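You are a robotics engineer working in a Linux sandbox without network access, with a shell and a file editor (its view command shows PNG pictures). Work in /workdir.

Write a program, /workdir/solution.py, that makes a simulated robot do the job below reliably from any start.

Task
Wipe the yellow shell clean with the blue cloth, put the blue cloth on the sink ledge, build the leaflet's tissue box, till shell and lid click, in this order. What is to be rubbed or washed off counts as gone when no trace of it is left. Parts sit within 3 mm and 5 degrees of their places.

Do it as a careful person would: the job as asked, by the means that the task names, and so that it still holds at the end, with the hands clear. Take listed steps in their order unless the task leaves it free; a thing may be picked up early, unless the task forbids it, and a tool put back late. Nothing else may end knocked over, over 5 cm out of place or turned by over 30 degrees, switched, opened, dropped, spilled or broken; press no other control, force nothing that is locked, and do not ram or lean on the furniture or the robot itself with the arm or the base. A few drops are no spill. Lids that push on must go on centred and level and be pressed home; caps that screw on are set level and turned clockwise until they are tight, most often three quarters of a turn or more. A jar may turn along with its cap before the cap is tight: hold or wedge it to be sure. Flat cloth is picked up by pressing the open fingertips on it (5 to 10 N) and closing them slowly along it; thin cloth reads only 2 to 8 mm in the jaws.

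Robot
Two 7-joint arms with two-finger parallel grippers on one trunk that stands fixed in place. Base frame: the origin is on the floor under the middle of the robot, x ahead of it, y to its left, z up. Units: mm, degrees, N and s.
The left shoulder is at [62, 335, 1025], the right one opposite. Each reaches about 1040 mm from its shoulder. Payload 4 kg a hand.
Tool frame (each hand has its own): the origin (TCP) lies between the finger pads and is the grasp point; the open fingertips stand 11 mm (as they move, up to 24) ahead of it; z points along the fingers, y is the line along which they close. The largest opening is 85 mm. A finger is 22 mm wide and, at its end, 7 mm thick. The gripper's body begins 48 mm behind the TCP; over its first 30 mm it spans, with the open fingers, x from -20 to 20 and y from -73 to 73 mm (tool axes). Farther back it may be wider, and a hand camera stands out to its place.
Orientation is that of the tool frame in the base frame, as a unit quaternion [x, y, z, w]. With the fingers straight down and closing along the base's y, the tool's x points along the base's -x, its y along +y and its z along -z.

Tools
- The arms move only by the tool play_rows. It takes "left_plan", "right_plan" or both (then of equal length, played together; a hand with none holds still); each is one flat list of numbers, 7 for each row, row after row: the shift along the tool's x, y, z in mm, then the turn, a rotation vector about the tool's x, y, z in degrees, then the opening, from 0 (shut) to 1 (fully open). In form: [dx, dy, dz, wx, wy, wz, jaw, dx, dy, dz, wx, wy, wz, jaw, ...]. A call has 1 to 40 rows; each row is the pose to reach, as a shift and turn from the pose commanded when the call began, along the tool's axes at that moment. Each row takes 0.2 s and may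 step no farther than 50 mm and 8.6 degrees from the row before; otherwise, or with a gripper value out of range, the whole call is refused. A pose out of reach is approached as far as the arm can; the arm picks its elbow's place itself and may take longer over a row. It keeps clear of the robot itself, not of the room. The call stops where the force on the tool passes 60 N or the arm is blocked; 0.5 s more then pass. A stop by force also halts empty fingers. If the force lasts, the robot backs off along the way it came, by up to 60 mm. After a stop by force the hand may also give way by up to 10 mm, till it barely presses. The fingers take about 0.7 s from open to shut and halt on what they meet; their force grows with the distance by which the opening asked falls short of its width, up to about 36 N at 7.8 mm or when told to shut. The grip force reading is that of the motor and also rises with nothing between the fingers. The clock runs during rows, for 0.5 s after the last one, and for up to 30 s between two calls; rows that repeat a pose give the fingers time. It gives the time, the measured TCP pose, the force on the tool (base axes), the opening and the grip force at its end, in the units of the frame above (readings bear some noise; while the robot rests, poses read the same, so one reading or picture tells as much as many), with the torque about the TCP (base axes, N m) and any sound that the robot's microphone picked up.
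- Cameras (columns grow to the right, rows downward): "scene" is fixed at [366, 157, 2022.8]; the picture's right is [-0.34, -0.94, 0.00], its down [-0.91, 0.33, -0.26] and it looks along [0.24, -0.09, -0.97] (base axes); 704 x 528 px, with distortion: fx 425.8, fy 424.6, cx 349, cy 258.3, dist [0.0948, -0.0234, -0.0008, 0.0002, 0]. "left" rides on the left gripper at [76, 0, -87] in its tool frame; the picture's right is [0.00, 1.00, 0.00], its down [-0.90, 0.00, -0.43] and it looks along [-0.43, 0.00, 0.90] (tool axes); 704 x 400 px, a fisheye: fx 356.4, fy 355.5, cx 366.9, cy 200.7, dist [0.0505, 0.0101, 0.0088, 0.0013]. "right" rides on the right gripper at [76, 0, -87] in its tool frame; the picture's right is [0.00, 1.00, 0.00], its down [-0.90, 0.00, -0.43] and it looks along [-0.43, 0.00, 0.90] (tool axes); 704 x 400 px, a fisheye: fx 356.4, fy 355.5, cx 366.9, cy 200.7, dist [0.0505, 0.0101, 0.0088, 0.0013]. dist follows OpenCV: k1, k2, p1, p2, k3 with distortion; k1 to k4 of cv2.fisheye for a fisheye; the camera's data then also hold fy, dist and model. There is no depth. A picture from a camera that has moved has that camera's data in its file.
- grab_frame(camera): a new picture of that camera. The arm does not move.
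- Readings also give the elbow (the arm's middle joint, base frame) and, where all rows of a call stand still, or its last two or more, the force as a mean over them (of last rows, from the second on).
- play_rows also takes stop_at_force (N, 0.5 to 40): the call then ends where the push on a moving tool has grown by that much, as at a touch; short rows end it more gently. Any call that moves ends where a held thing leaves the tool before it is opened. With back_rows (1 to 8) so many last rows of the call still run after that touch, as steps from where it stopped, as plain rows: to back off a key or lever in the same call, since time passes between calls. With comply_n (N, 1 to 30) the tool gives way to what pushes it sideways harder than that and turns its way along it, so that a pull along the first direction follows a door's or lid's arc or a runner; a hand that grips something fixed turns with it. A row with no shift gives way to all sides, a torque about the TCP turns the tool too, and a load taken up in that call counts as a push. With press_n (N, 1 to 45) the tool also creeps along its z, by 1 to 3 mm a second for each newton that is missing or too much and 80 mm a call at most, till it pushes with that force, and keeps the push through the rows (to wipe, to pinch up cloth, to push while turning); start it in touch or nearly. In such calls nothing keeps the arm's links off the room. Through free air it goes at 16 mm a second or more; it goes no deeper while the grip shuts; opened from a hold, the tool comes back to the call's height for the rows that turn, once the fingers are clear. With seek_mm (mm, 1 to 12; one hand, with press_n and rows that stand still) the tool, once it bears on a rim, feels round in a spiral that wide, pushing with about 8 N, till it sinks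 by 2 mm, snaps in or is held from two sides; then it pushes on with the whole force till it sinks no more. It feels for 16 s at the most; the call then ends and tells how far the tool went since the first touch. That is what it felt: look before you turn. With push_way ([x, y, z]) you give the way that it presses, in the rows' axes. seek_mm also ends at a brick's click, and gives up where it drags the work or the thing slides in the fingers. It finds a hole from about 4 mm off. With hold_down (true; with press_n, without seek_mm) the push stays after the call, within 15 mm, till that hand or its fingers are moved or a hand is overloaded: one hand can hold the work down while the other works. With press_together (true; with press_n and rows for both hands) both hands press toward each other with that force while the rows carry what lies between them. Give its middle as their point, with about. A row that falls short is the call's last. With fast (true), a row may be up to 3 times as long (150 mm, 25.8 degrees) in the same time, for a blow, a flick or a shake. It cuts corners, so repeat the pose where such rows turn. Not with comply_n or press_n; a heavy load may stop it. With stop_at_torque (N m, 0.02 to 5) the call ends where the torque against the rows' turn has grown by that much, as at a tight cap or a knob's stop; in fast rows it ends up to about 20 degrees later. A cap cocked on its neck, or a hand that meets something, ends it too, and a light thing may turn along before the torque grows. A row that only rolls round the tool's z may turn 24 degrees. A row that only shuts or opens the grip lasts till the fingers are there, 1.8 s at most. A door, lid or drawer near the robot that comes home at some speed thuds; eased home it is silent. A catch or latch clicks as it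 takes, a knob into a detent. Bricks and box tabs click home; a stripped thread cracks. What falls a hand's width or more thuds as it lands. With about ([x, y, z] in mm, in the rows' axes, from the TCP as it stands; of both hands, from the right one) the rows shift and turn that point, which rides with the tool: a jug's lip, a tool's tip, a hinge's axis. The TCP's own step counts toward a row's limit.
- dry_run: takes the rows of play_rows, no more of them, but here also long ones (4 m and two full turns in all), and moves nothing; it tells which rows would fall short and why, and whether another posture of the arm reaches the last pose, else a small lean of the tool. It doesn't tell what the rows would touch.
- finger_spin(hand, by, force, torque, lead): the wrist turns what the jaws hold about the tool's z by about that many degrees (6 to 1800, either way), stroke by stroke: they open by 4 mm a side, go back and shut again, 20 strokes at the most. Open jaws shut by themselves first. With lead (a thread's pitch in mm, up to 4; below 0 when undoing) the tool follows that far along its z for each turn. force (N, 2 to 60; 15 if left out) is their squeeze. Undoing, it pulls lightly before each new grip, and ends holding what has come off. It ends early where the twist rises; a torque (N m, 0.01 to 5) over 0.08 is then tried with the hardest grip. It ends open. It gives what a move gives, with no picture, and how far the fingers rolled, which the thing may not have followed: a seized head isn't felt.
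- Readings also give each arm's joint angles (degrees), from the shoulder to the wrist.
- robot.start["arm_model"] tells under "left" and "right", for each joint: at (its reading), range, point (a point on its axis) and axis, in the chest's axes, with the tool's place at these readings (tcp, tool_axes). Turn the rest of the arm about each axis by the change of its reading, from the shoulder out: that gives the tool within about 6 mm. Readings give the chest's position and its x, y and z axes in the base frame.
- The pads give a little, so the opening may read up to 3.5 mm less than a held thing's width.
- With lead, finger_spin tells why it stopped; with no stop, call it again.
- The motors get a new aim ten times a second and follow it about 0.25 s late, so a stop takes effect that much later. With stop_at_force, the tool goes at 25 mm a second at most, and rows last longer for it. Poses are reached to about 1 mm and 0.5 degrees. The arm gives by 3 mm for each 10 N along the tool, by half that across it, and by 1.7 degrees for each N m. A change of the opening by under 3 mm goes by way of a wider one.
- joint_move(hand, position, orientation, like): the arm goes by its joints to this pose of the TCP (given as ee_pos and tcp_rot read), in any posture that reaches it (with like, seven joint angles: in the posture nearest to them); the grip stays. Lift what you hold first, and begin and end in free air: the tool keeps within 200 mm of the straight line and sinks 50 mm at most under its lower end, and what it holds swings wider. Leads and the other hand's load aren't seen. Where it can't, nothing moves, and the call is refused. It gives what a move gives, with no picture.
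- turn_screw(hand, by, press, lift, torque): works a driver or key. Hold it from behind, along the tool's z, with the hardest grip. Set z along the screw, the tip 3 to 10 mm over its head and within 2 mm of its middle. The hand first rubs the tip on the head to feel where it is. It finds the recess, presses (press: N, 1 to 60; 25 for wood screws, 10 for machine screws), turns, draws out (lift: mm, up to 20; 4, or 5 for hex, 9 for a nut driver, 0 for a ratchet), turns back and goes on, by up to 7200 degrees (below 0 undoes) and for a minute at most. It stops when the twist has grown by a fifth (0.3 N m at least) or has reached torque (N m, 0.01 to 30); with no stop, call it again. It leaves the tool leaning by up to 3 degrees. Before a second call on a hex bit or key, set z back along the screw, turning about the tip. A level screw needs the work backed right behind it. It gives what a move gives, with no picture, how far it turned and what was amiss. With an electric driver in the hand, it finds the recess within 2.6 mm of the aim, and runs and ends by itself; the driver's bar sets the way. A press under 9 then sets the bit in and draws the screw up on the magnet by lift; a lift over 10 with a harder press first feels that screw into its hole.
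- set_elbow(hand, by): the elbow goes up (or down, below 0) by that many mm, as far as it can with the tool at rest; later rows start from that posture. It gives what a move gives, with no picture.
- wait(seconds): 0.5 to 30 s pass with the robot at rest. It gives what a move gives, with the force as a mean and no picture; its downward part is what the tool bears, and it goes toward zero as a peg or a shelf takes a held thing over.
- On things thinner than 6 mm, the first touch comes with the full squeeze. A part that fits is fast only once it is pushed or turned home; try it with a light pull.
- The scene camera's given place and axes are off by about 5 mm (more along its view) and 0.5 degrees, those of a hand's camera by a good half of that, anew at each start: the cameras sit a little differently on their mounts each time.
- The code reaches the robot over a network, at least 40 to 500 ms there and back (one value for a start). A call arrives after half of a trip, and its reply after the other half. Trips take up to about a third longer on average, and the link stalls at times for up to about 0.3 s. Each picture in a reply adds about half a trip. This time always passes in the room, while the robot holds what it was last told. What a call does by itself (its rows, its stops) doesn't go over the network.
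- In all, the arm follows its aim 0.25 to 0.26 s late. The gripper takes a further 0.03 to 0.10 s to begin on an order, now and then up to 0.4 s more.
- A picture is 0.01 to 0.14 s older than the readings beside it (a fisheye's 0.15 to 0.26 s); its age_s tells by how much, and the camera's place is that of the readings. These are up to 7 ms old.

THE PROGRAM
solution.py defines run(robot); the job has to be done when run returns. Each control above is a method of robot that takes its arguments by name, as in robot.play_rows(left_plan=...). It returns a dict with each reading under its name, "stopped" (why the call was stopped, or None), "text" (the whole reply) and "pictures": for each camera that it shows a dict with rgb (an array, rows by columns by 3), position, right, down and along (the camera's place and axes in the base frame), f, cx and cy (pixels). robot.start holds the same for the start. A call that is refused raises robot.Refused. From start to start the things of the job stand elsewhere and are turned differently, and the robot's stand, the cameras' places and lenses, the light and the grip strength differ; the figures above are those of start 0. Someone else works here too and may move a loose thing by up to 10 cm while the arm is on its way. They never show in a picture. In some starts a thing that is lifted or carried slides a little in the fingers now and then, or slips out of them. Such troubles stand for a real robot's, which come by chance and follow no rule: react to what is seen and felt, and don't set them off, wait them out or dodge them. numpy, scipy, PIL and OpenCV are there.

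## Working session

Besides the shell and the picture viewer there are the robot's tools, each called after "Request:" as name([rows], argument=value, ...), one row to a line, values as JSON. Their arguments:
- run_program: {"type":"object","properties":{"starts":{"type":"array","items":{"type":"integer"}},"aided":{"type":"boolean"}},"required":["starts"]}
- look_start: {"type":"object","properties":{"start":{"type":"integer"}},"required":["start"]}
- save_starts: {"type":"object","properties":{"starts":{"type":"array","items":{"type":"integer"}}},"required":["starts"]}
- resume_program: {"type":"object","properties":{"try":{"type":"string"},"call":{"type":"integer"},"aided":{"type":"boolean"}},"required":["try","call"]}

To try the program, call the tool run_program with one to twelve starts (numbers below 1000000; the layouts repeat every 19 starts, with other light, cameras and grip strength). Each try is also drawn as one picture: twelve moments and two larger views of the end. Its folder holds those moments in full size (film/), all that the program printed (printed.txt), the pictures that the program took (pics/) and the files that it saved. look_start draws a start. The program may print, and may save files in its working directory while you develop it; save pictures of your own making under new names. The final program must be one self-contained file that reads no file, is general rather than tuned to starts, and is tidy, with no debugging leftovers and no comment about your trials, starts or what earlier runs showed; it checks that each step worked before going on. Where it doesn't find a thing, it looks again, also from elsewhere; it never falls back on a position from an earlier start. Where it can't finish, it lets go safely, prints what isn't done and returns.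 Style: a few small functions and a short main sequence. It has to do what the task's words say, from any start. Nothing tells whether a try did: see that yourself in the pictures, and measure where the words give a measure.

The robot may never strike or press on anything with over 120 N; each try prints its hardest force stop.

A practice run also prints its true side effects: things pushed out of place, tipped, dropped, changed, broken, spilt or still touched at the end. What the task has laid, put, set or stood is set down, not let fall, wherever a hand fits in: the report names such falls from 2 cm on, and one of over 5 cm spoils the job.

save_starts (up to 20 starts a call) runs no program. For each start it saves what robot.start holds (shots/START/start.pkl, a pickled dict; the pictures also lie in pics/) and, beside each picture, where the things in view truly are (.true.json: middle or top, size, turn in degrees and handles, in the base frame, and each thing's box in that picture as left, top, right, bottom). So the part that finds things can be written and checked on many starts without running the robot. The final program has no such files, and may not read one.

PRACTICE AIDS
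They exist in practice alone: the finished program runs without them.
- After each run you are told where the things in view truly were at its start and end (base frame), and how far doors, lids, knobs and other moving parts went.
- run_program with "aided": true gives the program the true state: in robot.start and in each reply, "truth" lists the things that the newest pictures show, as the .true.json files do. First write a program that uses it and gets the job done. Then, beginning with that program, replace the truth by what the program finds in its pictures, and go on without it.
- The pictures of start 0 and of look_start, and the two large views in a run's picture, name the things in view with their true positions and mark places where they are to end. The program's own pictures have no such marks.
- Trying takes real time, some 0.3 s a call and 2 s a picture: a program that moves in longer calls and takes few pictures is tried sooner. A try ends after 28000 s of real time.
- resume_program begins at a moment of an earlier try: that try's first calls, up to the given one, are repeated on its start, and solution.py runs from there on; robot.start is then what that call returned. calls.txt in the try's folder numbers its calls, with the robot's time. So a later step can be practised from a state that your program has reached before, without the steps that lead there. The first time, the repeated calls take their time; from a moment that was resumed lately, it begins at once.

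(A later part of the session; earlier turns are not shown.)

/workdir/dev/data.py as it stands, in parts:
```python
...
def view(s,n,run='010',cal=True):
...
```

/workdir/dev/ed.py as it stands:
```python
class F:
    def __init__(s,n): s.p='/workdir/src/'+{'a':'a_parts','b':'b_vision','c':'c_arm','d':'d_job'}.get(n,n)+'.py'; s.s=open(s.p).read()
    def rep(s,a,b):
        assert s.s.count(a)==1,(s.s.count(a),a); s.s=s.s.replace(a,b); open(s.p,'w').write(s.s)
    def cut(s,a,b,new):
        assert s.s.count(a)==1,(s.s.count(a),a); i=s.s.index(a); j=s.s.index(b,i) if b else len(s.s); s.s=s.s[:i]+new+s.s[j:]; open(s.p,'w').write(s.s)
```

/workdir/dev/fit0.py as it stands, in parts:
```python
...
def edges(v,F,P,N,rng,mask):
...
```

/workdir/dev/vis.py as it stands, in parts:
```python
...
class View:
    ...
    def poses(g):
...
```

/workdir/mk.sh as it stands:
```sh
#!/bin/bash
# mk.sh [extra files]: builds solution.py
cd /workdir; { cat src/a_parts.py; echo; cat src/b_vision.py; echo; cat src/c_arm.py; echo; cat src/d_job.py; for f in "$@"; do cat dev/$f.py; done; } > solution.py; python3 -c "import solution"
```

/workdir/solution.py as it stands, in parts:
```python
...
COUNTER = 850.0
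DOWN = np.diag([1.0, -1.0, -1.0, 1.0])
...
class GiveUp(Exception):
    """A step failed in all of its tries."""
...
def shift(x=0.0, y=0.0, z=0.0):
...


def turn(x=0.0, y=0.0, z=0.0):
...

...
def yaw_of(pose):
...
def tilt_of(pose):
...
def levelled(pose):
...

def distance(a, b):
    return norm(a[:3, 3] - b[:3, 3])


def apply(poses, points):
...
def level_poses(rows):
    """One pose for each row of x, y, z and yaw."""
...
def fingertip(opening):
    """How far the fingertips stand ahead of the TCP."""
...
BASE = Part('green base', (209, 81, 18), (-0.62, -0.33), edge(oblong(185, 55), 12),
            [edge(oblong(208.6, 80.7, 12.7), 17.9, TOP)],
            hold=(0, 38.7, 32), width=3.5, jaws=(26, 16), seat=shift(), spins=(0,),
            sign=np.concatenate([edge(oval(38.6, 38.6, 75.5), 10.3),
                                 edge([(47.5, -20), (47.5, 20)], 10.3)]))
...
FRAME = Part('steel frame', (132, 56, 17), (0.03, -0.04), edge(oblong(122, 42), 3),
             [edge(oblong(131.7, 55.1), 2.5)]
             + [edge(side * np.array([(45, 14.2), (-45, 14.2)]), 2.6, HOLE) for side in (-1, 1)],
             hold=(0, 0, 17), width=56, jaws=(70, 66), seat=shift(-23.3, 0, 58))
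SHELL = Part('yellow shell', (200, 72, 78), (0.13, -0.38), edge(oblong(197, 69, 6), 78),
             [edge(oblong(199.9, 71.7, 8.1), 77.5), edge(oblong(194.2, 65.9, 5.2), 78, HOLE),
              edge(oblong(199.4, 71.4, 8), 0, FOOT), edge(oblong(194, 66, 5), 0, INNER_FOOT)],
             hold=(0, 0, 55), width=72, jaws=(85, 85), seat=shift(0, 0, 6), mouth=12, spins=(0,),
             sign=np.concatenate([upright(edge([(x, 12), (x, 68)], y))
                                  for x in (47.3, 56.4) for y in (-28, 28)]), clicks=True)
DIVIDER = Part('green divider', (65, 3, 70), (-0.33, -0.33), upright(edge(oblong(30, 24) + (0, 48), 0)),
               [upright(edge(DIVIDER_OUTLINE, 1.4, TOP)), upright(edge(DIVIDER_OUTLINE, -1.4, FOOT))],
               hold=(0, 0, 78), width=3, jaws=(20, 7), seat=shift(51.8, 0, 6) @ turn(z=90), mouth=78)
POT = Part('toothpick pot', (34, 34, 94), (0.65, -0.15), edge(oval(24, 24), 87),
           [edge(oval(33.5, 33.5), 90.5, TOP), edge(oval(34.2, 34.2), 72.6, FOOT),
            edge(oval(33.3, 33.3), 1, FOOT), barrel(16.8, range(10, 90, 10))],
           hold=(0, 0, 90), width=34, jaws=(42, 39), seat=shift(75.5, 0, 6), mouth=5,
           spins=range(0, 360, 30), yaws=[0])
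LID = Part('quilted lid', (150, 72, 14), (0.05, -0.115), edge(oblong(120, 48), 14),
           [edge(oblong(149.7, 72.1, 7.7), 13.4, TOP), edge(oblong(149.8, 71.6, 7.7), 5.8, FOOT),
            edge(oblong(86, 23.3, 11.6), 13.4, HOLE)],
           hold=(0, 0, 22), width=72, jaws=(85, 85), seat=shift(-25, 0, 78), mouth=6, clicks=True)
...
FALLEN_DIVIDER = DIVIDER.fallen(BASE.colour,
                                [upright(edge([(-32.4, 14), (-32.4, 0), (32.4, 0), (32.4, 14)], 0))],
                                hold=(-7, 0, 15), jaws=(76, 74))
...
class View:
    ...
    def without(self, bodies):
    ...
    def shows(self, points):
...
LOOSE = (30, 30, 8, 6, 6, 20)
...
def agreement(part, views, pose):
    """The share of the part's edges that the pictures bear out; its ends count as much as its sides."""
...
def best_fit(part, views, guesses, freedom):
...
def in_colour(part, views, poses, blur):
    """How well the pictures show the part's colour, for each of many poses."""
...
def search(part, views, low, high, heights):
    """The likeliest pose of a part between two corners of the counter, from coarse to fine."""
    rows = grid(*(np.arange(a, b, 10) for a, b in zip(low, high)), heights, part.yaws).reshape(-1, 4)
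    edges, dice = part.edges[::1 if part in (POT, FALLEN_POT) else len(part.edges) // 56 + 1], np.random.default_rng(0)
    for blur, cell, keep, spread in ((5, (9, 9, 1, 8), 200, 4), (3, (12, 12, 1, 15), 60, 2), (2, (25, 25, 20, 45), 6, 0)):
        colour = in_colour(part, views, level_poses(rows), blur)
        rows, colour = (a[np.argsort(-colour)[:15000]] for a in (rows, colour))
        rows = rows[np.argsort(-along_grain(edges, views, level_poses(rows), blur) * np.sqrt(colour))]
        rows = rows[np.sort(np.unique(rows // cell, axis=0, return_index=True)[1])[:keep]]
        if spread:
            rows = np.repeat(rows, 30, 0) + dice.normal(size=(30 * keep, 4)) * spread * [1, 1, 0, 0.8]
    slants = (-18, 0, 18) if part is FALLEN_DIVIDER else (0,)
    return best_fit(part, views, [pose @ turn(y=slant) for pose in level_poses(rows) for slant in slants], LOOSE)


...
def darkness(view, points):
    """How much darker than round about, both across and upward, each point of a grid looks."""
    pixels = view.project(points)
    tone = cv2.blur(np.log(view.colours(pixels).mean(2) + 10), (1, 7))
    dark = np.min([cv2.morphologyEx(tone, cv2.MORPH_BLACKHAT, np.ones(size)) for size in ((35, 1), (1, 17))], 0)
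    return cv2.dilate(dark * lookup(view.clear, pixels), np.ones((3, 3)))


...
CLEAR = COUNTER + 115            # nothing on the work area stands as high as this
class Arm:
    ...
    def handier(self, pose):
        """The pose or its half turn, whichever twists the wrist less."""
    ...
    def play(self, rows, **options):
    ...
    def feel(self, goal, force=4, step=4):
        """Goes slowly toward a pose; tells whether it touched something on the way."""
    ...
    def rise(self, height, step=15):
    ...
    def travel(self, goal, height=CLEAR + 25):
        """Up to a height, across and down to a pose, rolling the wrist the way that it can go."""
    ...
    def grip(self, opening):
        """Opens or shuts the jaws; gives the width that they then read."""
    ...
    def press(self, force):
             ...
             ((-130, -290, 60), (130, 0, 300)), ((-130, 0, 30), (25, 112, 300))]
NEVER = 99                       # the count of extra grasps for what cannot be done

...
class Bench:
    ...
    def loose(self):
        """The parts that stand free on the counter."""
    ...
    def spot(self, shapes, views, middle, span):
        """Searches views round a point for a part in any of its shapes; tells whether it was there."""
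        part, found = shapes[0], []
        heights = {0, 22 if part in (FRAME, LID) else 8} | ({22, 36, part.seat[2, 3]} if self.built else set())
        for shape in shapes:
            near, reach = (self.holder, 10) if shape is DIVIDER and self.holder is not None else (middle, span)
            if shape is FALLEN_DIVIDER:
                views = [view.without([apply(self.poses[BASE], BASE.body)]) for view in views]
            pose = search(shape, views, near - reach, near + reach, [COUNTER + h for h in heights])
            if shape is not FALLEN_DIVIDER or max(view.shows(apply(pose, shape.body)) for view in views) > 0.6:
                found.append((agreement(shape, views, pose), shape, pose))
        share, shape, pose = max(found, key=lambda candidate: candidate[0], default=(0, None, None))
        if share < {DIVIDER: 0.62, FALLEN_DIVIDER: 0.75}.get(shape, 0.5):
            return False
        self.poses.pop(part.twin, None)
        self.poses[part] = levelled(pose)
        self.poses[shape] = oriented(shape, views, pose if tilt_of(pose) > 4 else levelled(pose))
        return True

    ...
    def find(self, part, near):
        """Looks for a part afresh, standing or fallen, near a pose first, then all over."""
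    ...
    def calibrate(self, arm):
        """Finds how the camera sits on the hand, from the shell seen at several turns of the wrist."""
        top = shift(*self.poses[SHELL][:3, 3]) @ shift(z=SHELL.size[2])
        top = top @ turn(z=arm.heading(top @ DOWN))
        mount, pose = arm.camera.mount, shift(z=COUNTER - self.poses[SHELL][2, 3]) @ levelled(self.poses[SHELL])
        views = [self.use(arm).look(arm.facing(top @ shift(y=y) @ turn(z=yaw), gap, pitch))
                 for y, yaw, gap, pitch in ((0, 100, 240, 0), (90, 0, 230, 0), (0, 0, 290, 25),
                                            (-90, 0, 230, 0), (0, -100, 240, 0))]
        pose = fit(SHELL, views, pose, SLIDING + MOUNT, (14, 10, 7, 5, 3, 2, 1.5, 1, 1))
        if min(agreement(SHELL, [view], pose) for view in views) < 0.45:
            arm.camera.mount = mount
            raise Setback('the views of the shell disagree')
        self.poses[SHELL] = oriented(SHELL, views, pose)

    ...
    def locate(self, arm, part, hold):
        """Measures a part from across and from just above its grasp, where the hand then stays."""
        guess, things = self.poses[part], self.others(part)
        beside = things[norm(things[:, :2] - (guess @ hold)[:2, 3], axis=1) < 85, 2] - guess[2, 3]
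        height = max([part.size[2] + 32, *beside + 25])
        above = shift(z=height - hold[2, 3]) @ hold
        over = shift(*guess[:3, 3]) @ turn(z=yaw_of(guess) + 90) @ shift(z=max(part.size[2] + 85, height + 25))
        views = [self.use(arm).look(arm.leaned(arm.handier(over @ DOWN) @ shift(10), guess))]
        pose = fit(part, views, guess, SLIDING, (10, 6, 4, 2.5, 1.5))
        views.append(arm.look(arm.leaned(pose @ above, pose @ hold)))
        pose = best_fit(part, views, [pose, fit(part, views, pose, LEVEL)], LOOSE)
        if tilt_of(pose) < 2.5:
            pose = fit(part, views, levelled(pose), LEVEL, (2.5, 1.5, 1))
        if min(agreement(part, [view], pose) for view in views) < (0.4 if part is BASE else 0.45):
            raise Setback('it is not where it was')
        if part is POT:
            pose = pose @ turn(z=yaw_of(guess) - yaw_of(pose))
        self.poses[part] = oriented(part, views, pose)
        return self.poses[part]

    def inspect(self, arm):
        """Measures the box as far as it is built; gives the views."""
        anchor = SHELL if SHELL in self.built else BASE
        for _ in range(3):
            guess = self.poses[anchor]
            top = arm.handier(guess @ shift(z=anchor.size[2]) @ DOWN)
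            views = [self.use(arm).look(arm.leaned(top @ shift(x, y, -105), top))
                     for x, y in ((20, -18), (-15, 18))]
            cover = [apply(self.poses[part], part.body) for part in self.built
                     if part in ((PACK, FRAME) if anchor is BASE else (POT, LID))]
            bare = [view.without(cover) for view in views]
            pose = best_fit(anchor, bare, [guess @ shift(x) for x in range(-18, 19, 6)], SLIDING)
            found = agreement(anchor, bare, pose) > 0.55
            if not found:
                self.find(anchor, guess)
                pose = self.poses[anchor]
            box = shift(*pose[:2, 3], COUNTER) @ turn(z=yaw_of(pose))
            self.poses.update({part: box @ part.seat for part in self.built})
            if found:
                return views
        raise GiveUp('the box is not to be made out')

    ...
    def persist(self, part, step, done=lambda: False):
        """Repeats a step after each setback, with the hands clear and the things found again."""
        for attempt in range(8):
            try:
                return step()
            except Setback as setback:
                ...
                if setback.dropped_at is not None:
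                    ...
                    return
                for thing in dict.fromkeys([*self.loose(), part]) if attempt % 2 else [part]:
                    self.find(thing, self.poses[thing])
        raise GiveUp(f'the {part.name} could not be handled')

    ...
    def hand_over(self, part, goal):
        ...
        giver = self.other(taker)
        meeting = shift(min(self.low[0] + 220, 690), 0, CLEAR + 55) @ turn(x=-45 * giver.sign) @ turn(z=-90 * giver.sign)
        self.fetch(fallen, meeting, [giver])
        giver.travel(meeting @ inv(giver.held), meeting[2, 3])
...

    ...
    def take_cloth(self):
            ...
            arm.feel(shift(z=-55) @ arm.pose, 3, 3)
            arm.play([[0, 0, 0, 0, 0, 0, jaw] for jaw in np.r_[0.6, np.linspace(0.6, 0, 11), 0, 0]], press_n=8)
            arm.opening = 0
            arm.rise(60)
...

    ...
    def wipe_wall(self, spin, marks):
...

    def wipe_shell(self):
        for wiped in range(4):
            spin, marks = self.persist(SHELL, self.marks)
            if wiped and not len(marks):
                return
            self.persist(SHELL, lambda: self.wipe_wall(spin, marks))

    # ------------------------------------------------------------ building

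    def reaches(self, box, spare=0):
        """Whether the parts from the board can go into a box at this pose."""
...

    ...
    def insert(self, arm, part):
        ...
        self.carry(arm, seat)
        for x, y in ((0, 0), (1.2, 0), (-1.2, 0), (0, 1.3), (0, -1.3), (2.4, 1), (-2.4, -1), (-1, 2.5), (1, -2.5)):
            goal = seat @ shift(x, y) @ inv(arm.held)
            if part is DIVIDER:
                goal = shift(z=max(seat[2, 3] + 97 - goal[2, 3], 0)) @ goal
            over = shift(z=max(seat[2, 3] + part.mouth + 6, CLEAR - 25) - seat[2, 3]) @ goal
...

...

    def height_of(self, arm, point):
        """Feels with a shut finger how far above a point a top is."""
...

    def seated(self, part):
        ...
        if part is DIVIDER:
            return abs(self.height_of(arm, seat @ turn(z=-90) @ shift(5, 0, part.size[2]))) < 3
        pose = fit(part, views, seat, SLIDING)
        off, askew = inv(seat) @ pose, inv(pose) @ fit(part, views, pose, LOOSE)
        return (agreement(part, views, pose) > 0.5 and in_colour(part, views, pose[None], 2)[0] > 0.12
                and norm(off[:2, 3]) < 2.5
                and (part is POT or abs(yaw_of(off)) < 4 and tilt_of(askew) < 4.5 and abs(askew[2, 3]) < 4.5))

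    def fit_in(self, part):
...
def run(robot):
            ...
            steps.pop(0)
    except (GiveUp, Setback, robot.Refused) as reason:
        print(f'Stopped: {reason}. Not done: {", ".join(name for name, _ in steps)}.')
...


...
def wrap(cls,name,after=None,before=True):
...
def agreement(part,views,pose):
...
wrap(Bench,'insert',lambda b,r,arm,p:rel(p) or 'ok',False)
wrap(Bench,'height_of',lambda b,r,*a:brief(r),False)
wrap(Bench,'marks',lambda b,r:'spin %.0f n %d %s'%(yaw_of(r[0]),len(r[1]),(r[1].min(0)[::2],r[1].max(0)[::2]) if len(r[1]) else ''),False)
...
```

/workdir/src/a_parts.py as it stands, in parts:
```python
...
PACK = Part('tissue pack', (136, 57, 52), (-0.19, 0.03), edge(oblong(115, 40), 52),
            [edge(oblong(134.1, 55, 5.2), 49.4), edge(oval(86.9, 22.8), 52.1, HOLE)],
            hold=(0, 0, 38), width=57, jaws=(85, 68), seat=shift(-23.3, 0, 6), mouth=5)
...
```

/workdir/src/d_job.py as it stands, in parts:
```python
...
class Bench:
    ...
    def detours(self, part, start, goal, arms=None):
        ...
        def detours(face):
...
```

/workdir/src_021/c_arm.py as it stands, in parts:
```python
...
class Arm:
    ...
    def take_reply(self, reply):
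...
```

```bash
cd /workdir/dev; python3 - <<'E'
from ed import F
a=F('a'); b=F('b'); c=F('c'); d=F('d')
b.cut("    edges, dice = part.edges[::1 if","        colour = in_colour(part, views, level_poses(rows), blur)",
'''    edges = part.edges if part.name == POT.name else part.edges[::len(part.edges) // 56 + 1]
    dice = np.random.default_rng(0)
    rounds = (5, (9, 9, 1, 8), 200, 4), (3, (12, 12, 1, 15), 60, 2), (2, (25, 25, 20, 45), 6, 0)
    for blur, cell, keep, spread in rounds:
''')
b.rep('''    return best_fit(part, views, [pose @ turn(y=slant) for pose in level_poses(rows) for slant in slants], LOOSE)''',
'''    guesses = [pose @ turn(y=slant) for pose in level_poses(rows) for slant in slants]
    return best_fit(part, views, guesses, LOOSE)''')
b.rep('''    dark = np.min([cv2.morphologyEx(tone, cv2.MORPH_BLACKHAT, np.ones(size)) for size in ((35, 1), (1, 17))], 0)
''','''    upward, across = (cv2.morphologyEx(tone, cv2.MORPH_BLACKHAT, np.ones(size))
                      for size in ((35, 1), (1, 17)))
    dark = np.minimum(upward, across)
''')
d.cut('''        heights = {0, 22 if part''','''        share, shape, pose = max(found''',
'''        heights = {0, 22 if part in (FRAME, LID) else 8}
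        if self.built:
            heights |= {22, 36, part.seat[2, 3]}
        for shape in shapes:
            in_holder = shape is DIVIDER and self.holder is not None
            near, reach = (self.holder, 10) if in_holder else (middle, span)
            if shape is FALLEN_DIVIDER:
                views = [view.without([apply(self.poses[BASE], BASE.body)]) for view in views]
            pose = search(shape, views, near - reach, near + reach, [COUNTER + h for h in heights])
            shown = max(view.shows(apply(pose, shape.body)) for view in views)
            if shape is not FALLEN_DIVIDER or shown > 0.6:
                found.append((agreement(shape, views, pose), shape, pose))
''')
d.rep('''        mount, pose = arm.camera.mount, shift(z=COUNTER - self.poses[SHELL][2, 3]) @ levelled(self.poses[SHELL])
''','''        mount, pose = arm.camera.mount, on_counter(self.poses[SHELL])
''')
d.rep('''            box = shift(*pose[:2, 3], COUNTER) @ turn(z=yaw_of(pose))
            self.poses.update({part: box @ part.seat for part in self.built})
''','''            self.poses.update({part: on_counter(pose) @ part.seat for part in self.built})
''')
a.rep('''def distance(a, b):''','''def on_counter(pose):
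    return shift(*pose[:2, 3], COUNTER) @ turn(z=yaw_of(pose))


def distance(a, b):''')
d.rep('''        over = shift(*guess[:3, 3]) @ turn(z=yaw_of(guess) + 90) @ shift(z=max(part.size[2] + 85, height + 25))
''','''        over = levelled(guess) @ turn(z=90) @ shift(z=max(part.size[2] + 85, height + 25))
''')
d.rep('''                for thing in dict.fromkeys([*self.loose(), part]) if attempt % 2 else [part]:
                    self.find(thing, self.poses[thing])
''','''                neighbours = [p for p in self.loose() if p is not part] if attempt % 2 else []
                for thing in [*neighbours, part]:
                    self.find(thing, self.poses[thing])
''')
d.rep('''        meeting = shift(min(self.low[0] + 220, 690), 0, CLEAR + 55) @ turn(x=-45 * giver.sign) @ turn(z=-90 * giver.sign)
''','''        meeting = (shift(min(self.low[0] + 220, 690), 0, CLEAR + 55)
                   @ turn(x=-45 * giver.sign) @ turn(z=-90 * giver.sign))
''')
d.rep('''            arm.play([[0, 0, 0, 0, 0, 0, jaw] for jaw in np.r_[0.6, np.linspace(0.6, 0, 11), 0, 0]], press_n=8)
''','''            closing = np.r_[0.6, np.linspace(0.6, 0, 11), 0, 0]
            arm.play([[0, 0, 0, 0, 0, 0, jaw] for jaw in closing], press_n=8)
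''')
d.rep('''        for x, y in ((0, 0), (1.2, 0), (-1.2, 0), (0, 1.3), (0, -1.3), (2.4, 1), (-2.4, -1), (-1, 2.5), (1, -2.5)):
''','''        for x, y in ROUND_ABOUT:
''')
d.rep('''NEVER = 99 ''','''ROUND_ABOUT = (0, 0), (1.2, 0), (-1.2, 0), (0, 1.3), (0, -1.3), (2.4, 1), (-2.4, -1), (-1, 2.5), (1, -2.5)
NEVER = 99 ''')
d.cut('''    def wipe_shell(self):''','''    # ------------------------------------------------------------ building''','''    def wipe_shell(self):
        spin, marks = self.persist(SHELL, self.marks)
        for _ in range(5):
            self.persist(SHELL, lambda: self.wipe_wall(spin, marks))
            spin, marks = self.persist(SHELL, self.marks)
            if not len(marks):
                return
        raise GiveUp('marks are left on the shell')

''')
d.cut('''    def height_of(self, arm, point):''','''        if part is DIVIDER:
            return abs(self.height_of''','''    def press_on(self, arm, point, opening, force):
        """Presses the fingertips on a top; tells how far above a point it is."""
        arm.grip(opening)
        tip = arm.handier(point @ DOWN) @ shift(z=-fingertip(opening))
        arm.travel(shift(z=25) @ tip, 0)
        if arm.feel(shift(z=-6) @ tip, 4, 3):
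            arm.press(force)
        height = arm.pose[2, 3] - tip[2, 3]
        arm.rise(40)
        arm.grip(85)
        return height

    def seated(self, part):
        """Whether a part that has been let go sits in its place."""
        arm = min(self.arms, key=lambda arm: distance(arm.pose, self.poses[BASE]))
        if part is LID and arm.clicked:
            self.press_on(arm, self.poses[BASE] @ LID.seat @ shift(z=LID.size[2]), 40, 16)
        if part.clicks:
            return any(arm.clicked for arm in self.arms)
        if norm((self.poses[BASE] @ part.seat - self.poses[part])[:2, 3]) > 30:
            return False
        views = self.inspect(arm)
        seat = self.poses[BASE] @ part.seat
''')
d.rep("abs(self.height_of(arm, seat @ turn(z=-90) @ shift(5, 0, part.size[2]))) < 3","abs(self.press_on(arm, seat @ turn(z=-90) @ shift(5, 0, part.size[2]), 0, 6)) < 3")
d.rep('''        return (agreement(part, views, pose) > 0.5 and in_colour(part, views, pose[None], 2)[0] > 0.12
                and norm(off[:2, 3]) < 2.5
                and (part is POT or abs(yaw_of(off)) < 4 and tilt_of(askew) < 4.5 and abs(askew[2, 3]) < 4.5))
''','''        seen = agreement(part, views, pose) > 0.5 and in_colour(part, views, pose[None], 2)[0] > 0.12
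        square = abs(yaw_of(off)) < 4 and tilt_of(askew) < 4.5 and abs(askew[2, 3]) < 4.5
        return seen and norm(off[:2, 3]) < 2.5 and (square or part is POT)
''')
d.rep("    except (GiveUp, Setback, robot.Refused) as reason:","    except Exception as reason:")
h=F('../dev/harness')
h.rep("wrap(Bench,'height_of'","wrap(Bench,'press_on'")
E
cd ..; ./mk.sh; awk 'length>108 {print FNR": "length": "$0}' solution.py; wc solution.py; python3 -m pyflakes solution.py 2>&1 | head
```

```text
581: 109:             if norm(offset[:2]) + 1.5 * abs(angles[2]) < 0.5 and abs(offset[2]) < 1.5 and norm(angles) < 0.6:
589: 109:             hand=self.side, position=self.rest[:3, 3].tolist(), orientation=[1.0, 0.0, 0.0, 0.0], like=like))
967: 109:         """Picks a part up so that it can go to a goal, by way of another place if need be; gives the arm."""
1183: 109:             return (sum(self.detours(part, self.poses[part], box @ part.seat) for part in (PACK, SHELL, POT))
 1302  7404 61421 solution.py
python3.13: No module named pyflakes
```

```bash
cd /workdir/dev; python3 - <<'E'
from ed import F
c=F('c'); d=F('d')
c.rep('''            if norm(offset[:2]) + 1.5 * abs(angles[2]) < 0.5 and abs(offset[2]) < 1.5 and norm(angles) < 0.6:
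''','''            aside = norm(offset[:2]) + 1.5 * abs(angles[2])
            if aside < 0.5 and abs(offset[2]) < 1.5 and norm(angles) < 0.6:
''')
c.rep('''        self.take_reply(self.robot.joint_move(
            hand=self.side, position=self.rest[:3, 3].tolist(), orientation=[1.0, 0.0, 0.0, 0.0], like=like))
''','''        self.take_reply(self.robot.joint_move(hand=self.side, position=self.rest[:3, 3].tolist(),
                                              orientation=[1.0, 0.0, 0.0, 0.0], like=like))
''')
d.rep('"""Picks a part up so that it can go to a goal, by way of another place if need be; gives the arm."""','"""Picks a part up for a goal, by way of another place if need be; gives the arm."""')
d.rep('''            return (sum(self.detours(part, self.poses[part], box @ part.seat) for part in (PACK, SHELL, POT))
                    + self.detours(BASE, self.poses[BASE], box))
''','''            return sum(self.detours(p, self.poses[p], box @ p.seat) for p in (BASE, PACK, SHELL, POT))
''')
E
cd ..; ./mk.sh; rm -rf src_024; cp -r src src_024
cat > chk.py <<'E'
"""chk.py < pasted 'truly, at the end' is not saved, so this reads the run's own report if there is one"""
E
ls runs/022_start37; cat runs/022_start37/printed.txt | head; rm chk.py
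```

```text
calls.txt
film
film.png
log.txt
pics
printed.txt
solution.py
views.pkl
```

Request:
run_program(starts=[100,101,102,103,104,105,106,107,108,109,110,111])

```text
start 100: the program ran to its end; ended at 773 s after 453 calls; force stops 0; side effects: none; picture: runs/024_start100/film.png
truly, at the start (base frame, mm): blue cloth middle [444.0, -453.0, 856.0], its own corners [[395.0, -340.0, 851.0], [397.0, -358.0, 860.0], [411.0, -343.0, 857.0], [409.0, -348.0, 855.0]], 27% lying open; yellow shell middle [505.0, -138.0, 889.0], turned -42.0 degrees; sink ledge top [437.0, -485.0, 850.0], turned -90.0 degrees; green box base middle [686.0, -136.0, 859.0], turned 90.0 degrees; slim tissue pack middle [582.0, 121.0, 876.0], turned 160.0 degrees; steel press frame middle [460.0, 440.0, 880.0], turned -90.0 degrees; green divider middle [515.0, 313.0, 894.0], turned -90.0 degrees; toothpick pot middle [557.0, 17.0, 897.0], turned -178.0 degrees; quilted lid middle [558.0, 440.0, 879.0], turned -90.0 degrees; pine parts board middle [560.0, 405.0, 861.0], turned -90.0 degrees
truly, at the end (base frame, mm): blue cloth middle [449.0, -516.0, 859.0], its own corners [[408.0, -407.0, 856.0], [404.0, -428.0, 870.0], [418.0, -412.0, 866.0], [411.0, -419.0, 862.0]], 26% lying open; yellow shell middle [526.0, -99.0, 895.0], turned 165.0 degrees; sink ledge top [437.0, -485.0, 850.0], turned -90.0 degrees; green box base middle [526.0, -99.0, 859.0], turned 165.0 degrees; slim tissue pack middle [549.0, -105.0, 882.0], turned 165.0 degrees; steel press frame middle [549.0, -105.0, 916.0], turned 165.0 degrees; green divider middle [475.0, -85.0, 891.0], turned 166.0 degrees; toothpick pot middle [452.0, -80.0, 903.0], turned -109.0 degrees;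 quilted lid middle [550.0, -105.0, 935.0], turned 166.0 degrees; pine parts board middle [560.0, 405.0, 861.0], turned -90.0 degrees
truly, parts that move: towel dispenser cover turns from 0 (shut) to 80 (open) degrees: 0 at the start, 0 to 0 on the way, 0 at the end; soap pump slides from 0 (shut) to 14 (open) mm: -0 at the start, -0 to -0 on the way, -0 at the end

start 101: the program ran to its end; ended at 1011 s after 611 calls; force stops 0; side effects: none; picture: runs/024_start101/film.png
truly, at the start (base frame, mm): blue cloth middle [594.0, -553.0, 856.0], its own corners [[545.0, -440.0, 851.0], [547.0, -458.0, 860.0], [561.0, -443.0, 857.0], [559.0, -448.0, 855.0]], 27% lying open; yellow shell middle [671.0, -224.0, 889.0], turned -164.0 degrees; sink ledge top [587.0, -585.0, 850.0], turned -90.0 degrees; green box base middle [733.0, 55.0, 859.0], turned 162.0 degrees; slim tissue pack middle [810.0, 340.0, 884.0], turned -90.0 degrees; steel press frame middle [610.0, 340.0, 880.0], turned -90.0 degrees; green divider middle [665.0, 213.0, 894.0], turned -90.0 degrees; toothpick pot middle [665.0, -357.0, 897.0], turned -80.0 degrees; quilted lid middle [708.0, 340.0, 879.0], turned -90.0 degrees
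truly, at the end (base frame, mm): blue cloth middle [598.0, -577.0, 867.0], its own corners [[559.0, -501.0, 869.0], [558.0, -524.0, 883.0], [575.0, -510.0, 876.0], [569.0, -515.0, 878.0]], 16% lying open; yellow shell middle [603.0, 36.0, 895.0], turned -90.0 degrees; sink ledge top [587.0, -585.0, 850.0], turned -90.0 degrees; green box base middle [603.0, 36.0, 859.0], turned -90.0 degrees; slim tissue pack middle [601.0, 59.0, 882.0], turned 89.0 degrees; steel press frame middle [601.0, 60.0, 916.0], turned 89.0 degrees; green divider middle [603.0, -15.0, 891.0], turned -90.0 degrees; toothpick pot middle [602.0, -39.0, 903.0], turned 76.0 degrees; quilted lid middle [603.0, 61.0, 935.0], turned 90.0 degrees; pine parts board middle [710.0, 305.0, 861.0], turned -90.0 degrees
truly, parts that move: towel dispenser cover turns from 0 (shut) to 80 (open) degrees: 0 at the start, 0 to 0 on the way, 0 at the end; soap pump slides from 0 (shut) to 14 (open) mm: -0 at the start, -0 to -0 on the way, -0 at the end
yellow shell: it would not go in; trying again

start 102: the program ran to its end; ended at 923 s after 472 calls; force stops 0; side effects: none; picture: runs/024_start102/film.png
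truly, at the start (base frame, mm): blue cloth middle [444.0, -403.0, 856.0], its own corners [[395.0, -290.0, 851.0], [397.0, -308.0, 860.0], [411.0, -293.0, 857.0], [409.0, -298.0, 855.0]], 27% lying open; yellow shell middle [552.0, -34.0, 889.0], turned 41.0 degrees; sink ledge top [437.0, -435.0, 850.0], turned -90.0 degrees; green box base middle [692.0, 187.0, 859.0], turned -80.0 degrees; slim tissue pack middle [493.0, 213.0, 876.0], turned 139.0 degrees; steel press frame middle [460.0, 490.0, 880.0], turned -90.0 degrees; green divider middle [515.0, 363.0, 894.0], turned -90.0 degrees; toothpick pot middle [698.0, 5.0, 897.0], turned -110.0 degrees; quilted lid middle [558.0, 490.0, 879.0], turned -90.0 degrees; pine parts board middle [560.0, 455.0, 861.0], turned -90.0 degrees
truly, at the end (base frame, mm): blue cloth middle [443.0, -425.0, 868.0], its own corners [[400.0, -380.0, 851.0], [411.0, -383.0, 914.0], [414.0, -358.0, 882.0], [407.0, -362.0, 877.0]], 15% lying open; yellow shell middle [526.0, 22.0, 895.0], turned -30.0 degrees; sink ledge top [437.0, -435.0, 850.0], turned -90.0 degrees; green box base middle [526.0, 22.0, 859.0], turned -30.0 degrees; slim tissue pack middle [505.0, 34.0, 882.0], turned 150.0 degrees; steel press frame middle [506.0, 33.0, 916.0], turned 150.0 degrees; green divider middle [571.0, -3.0, 891.0], turned 150.0 degrees; toothpick pot middle [590.0, -15.0, 903.0], turned -161.0 degrees; quilted lid middle [504.0, 35.0, 935.0], turned 151.0 degrees; pine parts board middle [560.0, 455.0, 861.0], turned -90.0 degrees
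truly, parts that move: towel dispenser cover turns from 0 (shut) to 80 (open) degrees: 0 at the start, 0 to 0 on the way, 0 at the end; soap pump slides from 0 (shut) to 14 (open) mm: -0 at the start, -0 to -0 on the way, -0 at the end; left top drawer slides from 0 (shut) to 400 (open) mm: 0 at the start, 0 to 0 on the way, 0 at the end
yellow shell: it is not where it was; trying again

start 103: the program ran to its end; ended at 825 s after 473 calls; force stops 0; side effects: none; picture: runs/024_start103/film.png
truly, at the start (base frame, mm): blue cloth middle [444.0, -553.0, 856.0], its own corners [[395.0, -440.0, 851.0], [397.0, -458.0, 860.0], [411.0, -443.0, 857.0], [409.0, -448.0, 855.0]], 27% lying open; yellow shell middle [567.0, -326.0, 889.0], turned -106.0 degrees; sink ledge top [437.0, -585.0, 850.0], turned -90.0 degrees; green box base middle [570.0, -6.0, 859.0], turned 53.0 degrees; slim tissue pack middle [642.0, 332.0, 884.0], turned -91.0 degrees; steel press frame middle [442.0, 336.0, 880.0], turned -91.0 degrees; green divider middle [494.0, 208.0, 894.0], turned -91.0 degrees; toothpick pot middle [708.0, -316.0, 897.0], turned 48.0 degrees; quilted lid middle [540.0, 334.0, 879.0], turned -91.0 degrees; pine parts board middle [541.0, 299.0, 861.0], turned -91.0 degrees; tissue box leaflet middle [947.0, 114.0, 983.0], turned -83.0 degrees; sponge middle [755.0, 345.0, 866.0]
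truly, at the end (base frame, mm): blue cloth middle [442.0, -576.0, 868.0], its own corners [[389.0, -507.0, 855.0], [394.0, -524.0, 868.0], [404.0, -510.0, 857.0], [396.0, -515.0, 857.0]], 15% lying open; yellow shell middle [570.0, -5.0, 895.0], turned 53.0 degrees; sink ledge top [437.0, -585.0, 850.0], turned -90.0 degrees; green box base middle [570.0, -5.0, 859.0], turned 53.0 degrees; slim tissue pack middle [555.0, -23.0, 882.0], turned -127.0 degrees; steel press frame middle [555.0, -23.0, 916.0], turned -127.0 degrees; green divider middle [601.0, 37.0, 891.0], turned -127.0 degrees; toothpick pot middle [615.0, 56.0, 903.0], turned 93.0 degrees; quilted lid middle [555.0, -25.0, 935.0], turned -127.0 degrees; pine parts board middle [541.0, 299.0, 861.0], turned -91.0 degrees; sink plug middle [710.0, 480.0, 873.0], turned -90.0 degrees
truly, parts that move: towel dispenser cover turns from 0 (shut) to 80 (open) degrees: 0 at the start, 0 to 0 on the way, 0 at the end; soap pump slides from 0 (shut) to 14 (open) mm: -0 at the start, -0 to -0 on the way, -0 at the end

start 104: the program ran to its end; ended at 897 s after 468 calls; force stops 0; side effects: none; picture: runs/024_start104/film.png
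truly, at the start (base frame, mm): blue cloth middle [394.0, -403.0, 856.0], its own corners [[345.0, -290.0, 851.0], [347.0, -308.0, 860.0], [361.0, -293.0, 857.0], [359.0, -298.0, 855.0]], 27% lying open; yellow shell middle [493.0, -109.0, 889.0], turned -75.0 degrees; sink ledge top [387.0, -435.0, 850.0], turned -90.0 degrees; green box base middle [511.0, 101.0, 859.0], turned -173.0 degrees; slim tissue pack middle [457.0, 253.0, 876.0], turned 76.0 degrees; steel press frame middle [410.0, 490.0, 880.0], turned -90.0 degrees; green divider middle [465.0, 363.0, 894.0], turned -90.0 degrees; toothpick pot middle [623.0, -160.0, 897.0], turned -17.0 degrees; quilted lid middle [508.0, 490.0, 879.0], turned -90.0 degrees; pine parts board middle [510.0, 455.0, 861.0], turned -90.0 degrees; tissue box leaflet middle [850.0, 193.0, 983.0], turned -89.0 degrees
truly, at the end (base frame, mm): blue cloth middle [390.0, -429.0, 865.0], its own corners [[344.0, -354.0, 863.0], [346.0, -376.0, 873.0], [361.0, -361.0, 866.0], [356.0, -365.0, 869.0]], 16% lying open; yellow shell middle [456.0, -168.0, 889.0], turned -15.0 degrees; sink ledge top [387.0, -435.0, 850.0], turned -90.0 degrees; green box base middle [470.0, 23.0, 859.0], turned -166.0 degrees; slim tissue pack middle [495.0, 21.0, 882.0], turned 14.0 degrees; steel press frame middle [474.0, 99.0, 858.0], turned -165.0 degrees; green divider middle [465.0, 363.0, 894.0], turned -90.0 degrees; toothpick pot middle [623.0, -160.0, 897.0], turned -17.0 degrees; quilted lid middle [508.0, 490.0, 879.0], turned -90.0 degrees; pine parts board middle [510.0, 455.0, 861.0], turned -90.0 degrees; sponge middle [705.0, 495.0, 866.0]; sink plug middle [660.0, 630.0, 873.0], turned -90.0 degrees
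truly, parts that move: towel dispenser cover turns from 0 (shut) to 80 (open) degrees: 0 at the start, 0 to 0 on the way, 0 at the end
steel frame: it slipped out of the fingers; trying again
steel frame: the fingers met something; trying again
steel frame: the fingers met something; trying again
steel frame: the fingers met something; trying again
steel frame: the fingers met something; trying again
steel frame: the fingers met something; trying again
steel frame: the fingers met something; trying again
steel frame: the fingers met something; trying again
Stopped: the steel frame could not be handled. Not done: building the box.

start 105: the program ran to its end; ended at 979 s after 520 calls; force stops 0; side effects: none; picture: runs/024_start105/film.png
truly, at the start (base frame, mm): blue cloth middle [494.0, -453.0, 856.0], its own corners [[445.0, -340.0, 851.0], [447.0, -358.0, 860.0], [461.0, -343.0, 857.0], [459.0, -348.0, 855.0]], 27% lying open; yellow shell middle [495.0, -4.0, 889.0], turned -86.0 degrees; sink ledge top [487.0, -485.0, 850.0], turned -90.0 degrees; green box base middle [675.0, -61.0, 859.0], turned -137.0 degrees; slim tissue pack middle [690.0, 150.0, 876.0], turned 64.0 degrees; steel press frame middle [492.0, 419.0, 880.0], turned -87.0 degrees; green divider middle [554.0, 295.0, 894.0], turned -87.0 degrees; toothpick pot middle [559.0, -233.0, 897.0], turned -78.0 degrees; quilted lid middle [590.0, 425.0, 879.0], turned -87.0 degrees; pine parts board middle [594.0, 390.0, 861.0], turned -87.0 degrees
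truly, at the end (base frame, mm): blue cloth middle [493.0, -478.0, 868.0], its own corners [[445.0, -405.0, 863.0], [452.0, -429.0, 889.0], [464.0, -413.0, 876.0], [454.0, -418.0, 869.0]], 16% lying open; yellow shell middle [610.0, -20.0, 895.0], turned -147.0 degrees; sink ledge top [487.0, -485.0, 850.0], turned -90.0 degrees; green box base middle [610.0, -20.0, 859.0], turned -147.0 degrees; slim tissue pack middle [630.0, -7.0, 882.0], turned 33.0 degrees; steel press frame middle [629.0, -7.0, 916.0], turned -147.0 degrees; green divider middle [566.0, -48.0, 891.0], turned -147.0 degrees; toothpick pot middle [546.0, -61.0, 903.0], turned 21.0 degrees; quilted lid middle [631.0, -6.0, 935.0], turned -147.0 degrees; pine parts board middle [594.0, 390.0, 861.0], turned -87.0 degrees
truly, parts that move: towel dispenser cover turns from 0 (shut) to 80 (open) degrees: 0 at the start, 0 to 0 on the way, 0 at the end; tap spout turns from 0 (shut) to 100 (open) degrees: 0 at the start, 0 to 0 on the way, 0 at the end; tap lever turns from 0 (shut) to 24 (open) degrees: -0 at the start, -0 to -0 on the way, -0 at the end
green base: it is not where it was; trying again
quilted lid: it is not in its place; trying again
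Stopped: the box is not to be made out. Not done: building the box.

start 106: the program ran to its end; ended at 884 s after 450 calls; force stops 0; side effects: none; picture: runs/024_start106/film.png
truly, at the start (base frame, mm): blue cloth middle [394.0, -403.0, 856.0], its own corners [[345.0, -290.0, 851.0], [347.0, -308.0, 860.0], [361.0, -293.0, 857.0], [359.0, -298.0, 855.0]], 27% lying open; yellow shell middle [445.0, -184.0, 889.0], turned 74.0 degrees; sink ledge top [387.0, -435.0, 850.0], turned -90.0 degrees; green box base middle [563.0, 34.0, 859.0], turned -4.0 degrees; slim tissue pack middle [609.0, 217.0, 876.0], turned -48.0 degrees; steel press frame middle [410.0, 490.0, 880.0], turned -90.0 degrees; green divider middle [465.0, 363.0, 894.0], turned -90.0 degrees; toothpick pot middle [566.0, -182.0, 897.0], turned 179.0 degrees; quilted lid middle [508.0, 490.0, 879.0], turned -90.0 degrees; pine parts board middle [510.0, 455.0, 861.0], turned -90.0 degrees
truly, at the end (base frame, mm): blue cloth middle [395.0, -425.0, 867.0], its own corners [[350.0, -353.0, 855.0], [361.0, -369.0, 874.0], [364.0, -362.0, 856.0], [359.0, -364.0, 855.0]], 16% lying open; yellow shell middle [563.0, 33.0, 895.0], turned -4.0 degrees; sink ledge top [387.0, -435.0, 850.0], turned -90.0 degrees; green box base middle [563.0, 33.0, 859.0], turned -4.0 degrees; slim tissue pack middle [540.0, 35.0, 882.0], turned -4.0 degrees; steel press frame middle [539.0, 35.0, 916.0], turned 176.0 degrees; green divider middle [615.0, 29.0, 891.0], turned 176.0 degrees; toothpick pot middle [638.0, 28.0, 903.0], turned -70.0 degrees; quilted lid middle [538.0, 35.0, 935.0], turned 176.0 degrees; pine parts board middle [510.0, 455.0, 861.0], turned -90.0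 degrees; sponge middle [705.0, 495.0, 866.0]; sink plug middle [660.0, 630.0, 873.0], turned -90.0 degrees
truly, parts that move: towel dispenser cover turns from 0 (shut) to 80 (open) degrees: 0 at the start, 0 to 0 on the way, 0 at the end; soap pump slides from 0 (shut) to 14 (open) mm: -0 at the start, -0 to -0 on the way, -0 at the end; left top drawer slides from 0 (shut) to 400 (open) mm: 0 at the start, 0 to 0 on the way, 0 at the end

start 107: the program ran to its end; ended at 952 s after 507 calls; force stops 0; side effects: none; picture: runs/024_start107/film.png
truly, at the start (base frame, mm): blue cloth middle [394.0, -403.0, 856.0], its own corners [[345.0, -290.0, 851.0], [347.0, -308.0, 860.0], [361.0, -293.0, 857.0], [359.0, -298.0, 855.0]], 27% lying open; yellow shell middle [512.0, -93.0, 889.0], turned 143.0 degrees; sink ledge top [387.0, -435.0, 850.0], turned -90.0 degrees; green box base middle [429.0, 189.0, 859.0], turned -85.0 degrees; slim tissue pack middle [616.0, 297.0, 881.0], turned 138.0 degrees; steel press frame middle [410.0, 490.0, 880.0], turned -90.0 degrees; green divider middle [465.0, 363.0, 894.0], turned -90.0 degrees; toothpick pot middle [539.0, 129.0, 897.0], turned -17.0 degrees; quilted lid middle [508.0, 490.0, 879.0], turned -90.0 degrees; pine parts board middle [510.0, 455.0, 861.0], turned -90.0 degrees
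truly, at the end (base frame, mm): blue cloth middle [384.0, -431.0, 868.0], its own corners [[332.0, -408.0, 851.0], [347.0, -379.0, 878.0], [358.0, -367.0, 867.0], [347.0, -371.0, 873.0]], 15% lying open; yellow shell middle [469.0, 13.0, 895.0], turned 149.0 degrees; sink ledge top [387.0, -435.0, 850.0], turned -90.0 degrees; green box base middle [469.0, 13.0, 859.0], turned 149.0 degrees; slim tissue pack middle [488.0, 1.0, 882.0], turned 149.0 degrees; steel press frame middle [489.0, 0.0, 916.0], turned 149.0 degrees; green divider middle [424.0, 39.0, 891.0], turned 149.0 degrees; toothpick pot middle [404.0, 52.0, 903.0], turned 18.0 degrees; quilted lid middle [490.0, 0.0, 936.0], turned 149.0 degrees; pine parts board middle [510.0, 455.0, 861.0], turned -90.0 degrees; sponge middle [705.0, 495.0, 866.0]; sink plug middle [660.0, 630.0, 873.0], turned -90.0 degrees
truly, parts that move: towel dispenser cover turns from 0 (shut) to 80 (open) degrees: 0 at the start, 0 to 0 on the way, 0 at the end
quilted lid: it slipped out of the fingers; trying again
Stopped: the box is not to be made out. Not done: building the box.

start 108: the program ran to its end; ended at 844 s after 498 calls; force stops 0; side effects: none; picture: runs/024_start108/film.png
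truly, at the start (base frame, mm): blue cloth middle [544.0, -403.0, 856.0], its own corners [[495.0, -290.0, 851.0], [497.0, -308.0, 860.0], [511.0, -293.0, 857.0], [509.0, -298.0, 855.0]], 27% lying open; yellow shell middle [539.0, 66.0, 889.0], turned 88.0 degrees; sink ledge top [537.0, -435.0, 850.0], turned -90.0 degrees; green box base middle [705.0, 62.0, 859.0], turned 43.0 degrees; slim tissue pack middle [804.0, 308.0, 881.0], turned 118.0 degrees; steel press frame middle [542.0, 465.0, 880.0], turned -90.0 degrees; green divider middle [596.0, 338.0, 894.0], turned -90.0 degrees; toothpick pot middle [709.0, -119.0, 897.0], turned -28.0 degrees; quilted lid middle [640.0, 465.0, 879.0], turned -90.0 degrees; pine parts board middle [641.0, 430.0, 861.0], turned -90.0 degrees
truly, at the end (base frame, mm): blue cloth middle [545.0, -433.0, 867.0], its own corners [[497.0, -352.0, 859.0], [501.0, -376.0, 877.0], [506.0, -356.0, 862.0], [502.0, -362.0, 862.0]], 18% lying open; yellow shell middle [622.0, 30.0, 895.0], turned 135.0 degrees; sink ledge top [537.0, -435.0, 850.0], turned -90.0 degrees; green box base middle [622.0, 30.0, 859.0], turned 135.0 degrees; slim tissue pack middle [639.0, 14.0, 882.0], turned 136.0 degrees; steel press frame middle [639.0, 14.0, 916.0], turned 136.0 degrees; green divider middle [585.0, 66.0, 891.0], turned -45.0 degrees; toothpick pot middle [568.0, 84.0, 903.0], turned -13.0 degrees; quilted lid middle [640.0, 12.0, 935.0], turned 135.0 degrees; pine parts board middle [641.0, 430.0, 861.0], turned -90.0 degrees
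truly, parts that move: towel dispenser cover turns from 0 (shut) to 80 (open) degrees: 0 at the start, 0 to 0 on the way, 0 at the end; soap pump slides from 0 (shut) to 14 (open) mm: -0 at the start, -0 to -0 on the way, -0 at the end
tissue pack: it is not in its place; trying again

start 109: the program ran to its end; ended at 767 s after 445 calls; force stops 0; side effects: none; picture: runs/024_start109/film.png
truly, at the start (base frame, mm): blue cloth middle [444.0, -553.0, 856.0], its own corners [[395.0, -440.0, 851.0], [397.0, -458.0, 860.0], [411.0, -443.0, 857.0], [409.0, -448.0, 855.0]], 27% lying open; yellow shell middle [514.0, -117.0, 889.0], turned 100.0 degrees; sink ledge top [437.0, -585.0, 850.0], turned -90.0 degrees; green box base middle [690.0, -37.0, 859.0], turned 111.0 degrees; slim tissue pack middle [675.0, 143.0, 882.0], turned 17.0 degrees; steel press frame middle [440.0, 315.0, 880.0], turned -90.0 degrees; green divider middle [495.0, 188.0, 894.0], turned -90.0 degrees; toothpick pot middle [474.0, -346.0, 897.0], turned -176.0 degrees; quilted lid middle [538.0, 315.0, 879.0], turned -90.0 degrees; pine parts board middle [540.0, 280.0, 861.0], turned -90.0 degrees
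truly, at the end (base frame, mm): blue cloth middle [444.0, -569.0, 867.0], its own corners [[400.0, -495.0, 854.0], [402.0, -516.0, 874.0], [416.0, -503.0, 865.0], [408.0, -505.0, 863.0]], 16% lying open; yellow shell middle [522.0, 16.0, 895.0], turned -30.0 degrees; sink ledge top [437.0, -585.0, 850.0], turned -90.0 degrees; green box base middle [522.0, 16.0, 859.0], turned -30.0 degrees; slim tissue pack middle [501.0, 29.0, 882.0], turned -30.0 degrees; steel press frame middle [502.0, 28.0, 916.0], turned -30.0 degrees; green divider middle [567.0, -10.0, 891.0], turned 150.0 degrees; toothpick pot middle [587.0, -21.0, 903.0], turned 142.0 degrees; quilted lid middle [500.0, 29.0, 935.0], turned -30.0 degrees; pine parts board middle [540.0, 280.0, 861.0], turned -90.0 degrees; sink plug middle [710.0, 480.0, 873.0], turned -90.0 degrees
truly, parts that move: towel dispenser cover turns from 0 (shut) to 80 (open) degrees: 0 at the start, 0 to 0 on the way, 0 at the end; soap pump slides from 0 (shut) to 14 (open) mm: -0 at the start, -0 to -0 on the way, -0 at the end

start 110: the program ran to its end; ended at 972 s after 552 calls; force stops 0; side effects: none; picture: runs/024_start110/film.png
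truly, at the start (base frame, mm): blue cloth middle [394.0, -503.0, 856.0], its own corners [[345.0, -390.0, 851.0], [347.0, -408.0, 860.0], [361.0, -393.0, 857.0], [359.0, -398.0, 855.0]], 27% lying open; yellow shell middle [667.0, -236.0, 889.0], turned 72.0 degrees; sink ledge top [387.0, -535.0, 850.0], turned -90.0 degrees; green box base middle [486.0, -109.0, 859.0], turned 114.0 degrees; slim tissue pack middle [510.0, 130.0, 876.0], turned 77.0 degrees; steel press frame middle [410.0, 390.0, 880.0], turned -90.0 degrees; green divider middle [465.0, 263.0, 894.0], turned -90.0 degrees; toothpick pot middle [496.0, -298.0, 897.0], turned -155.0 degrees; quilted lid middle [508.0, 390.0, 879.0], turned -90.0 degrees; pine parts board middle [510.0, 355.0, 861.0], turned -90.0 degrees
truly, at the end (base frame, mm): blue cloth middle [396.0, -543.0, 868.0], its own corners [[334.0, -518.0, 852.0], [350.0, -532.0, 911.0], [344.0, -511.0, 895.0], [339.0, -514.0, 889.0]], 14% lying open; yellow shell middle [627.0, 22.0, 895.0], turned 75.0 degrees; sink ledge top [387.0, -535.0, 850.0], turned -90.0 degrees; green box base middle [627.0, 22.0, 859.0], turned 75.0 degrees; slim tissue pack middle [620.0, 0.0, 882.0], turned 75.0 degrees; steel press frame middle [620.0, -1.0, 916.0], turned 75.0 degrees; green divider middle [640.0, 73.0, 891.0], turned -105.0 degrees; toothpick pot middle [647.0, 96.0, 903.0], turned 153.0 degrees; quilted lid middle [620.0, -2.0, 935.0], turned 75.0 degrees; pine parts board middle [510.0, 355.0, 861.0], turned -90.0 degrees; sink plug middle [660.0, 530.0, 873.0], turned -90.0 degrees; sponge middle [705.0, 395.0, 866.0]
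truly, parts that move: towel dispenser cover turns from 0 (shut) to 80 (open) degrees: 0 at the start, 0 to 0 on the way, 0 at the end; left top drawer slides from 0 (shut) to 400 (open) mm: 0 at the start, 0 to 0 on the way, 0 at the end

start 111: the program ran to its end; ended at 849 s after 483 calls; force stops 0; side effects: none; picture: runs/024_start111/film.png
truly, at the start (base frame, mm): blue cloth middle [444.0, -353.0, 856.0], its own corners [[395.0, -240.0, 851.0], [397.0, -258.0, 860.0], [411.0, -243.0, 857.0], [409.0, -248.0, 855.0]], 27% lying open; yellow shell middle [566.0, -107.0, 889.0], turned 85.0 degrees; sink ledge top [437.0, -385.0, 850.0], turned -90.0 degrees; green box base middle [617.0, 170.0, 859.0], turned 142.0 degrees; slim tissue pack middle [646.0, 536.0, 884.0], turned -85.0 degrees; steel press frame middle [447.0, 518.0, 880.0], turned -85.0 degrees; green divider middle [513.0, 397.0, 894.0], turned -85.0 degrees; toothpick pot middle [435.0, 104.0, 897.0], turned -118.0 degrees; quilted lid middle [544.0, 527.0, 879.0], turned -85.0 degrees
truly, at the end (base frame, mm): blue cloth middle [449.0, -392.0, 869.0], its own corners [[410.0, -320.0, 853.0], [412.0, -339.0, 882.0], [427.0, -325.0, 873.0], [419.0, -327.0, 871.0]], 15% lying open; yellow shell middle [619.0, 170.0, 895.0], turned 142.0 degrees; sink ledge top [437.0, -385.0, 850.0], turned -90.0 degrees; green box base middle [619.0, 170.0, 859.0], turned 142.0 degrees; slim tissue pack middle [639.0, 155.0, 882.0], turned 142.0 degrees; steel press frame middle [638.0, 156.0, 916.0], turned 142.0 degrees; green divider middle [578.0, 202.0, 891.0], turned -38.0 degrees; toothpick pot middle [560.0, 216.0, 903.0], turned -69.0 degrees; quilted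 lid middle [639.0, 154.0, 935.0], turned 142.0 degrees; pine parts board middle [549.0, 492.0, 861.0], turned -85.0 degrees
truly, parts that move: towel dispenser cover turns from 0 (shut) to 80 (open) degrees: 0 at the start, 0 to 0 on the way, 0 at the end; soap pump slides from 0 (shut) to 14 (open) mm: -0 at the start, -0 to -0 on the way, -0 at the end
tissue pack: it is not where it was; trying again
```

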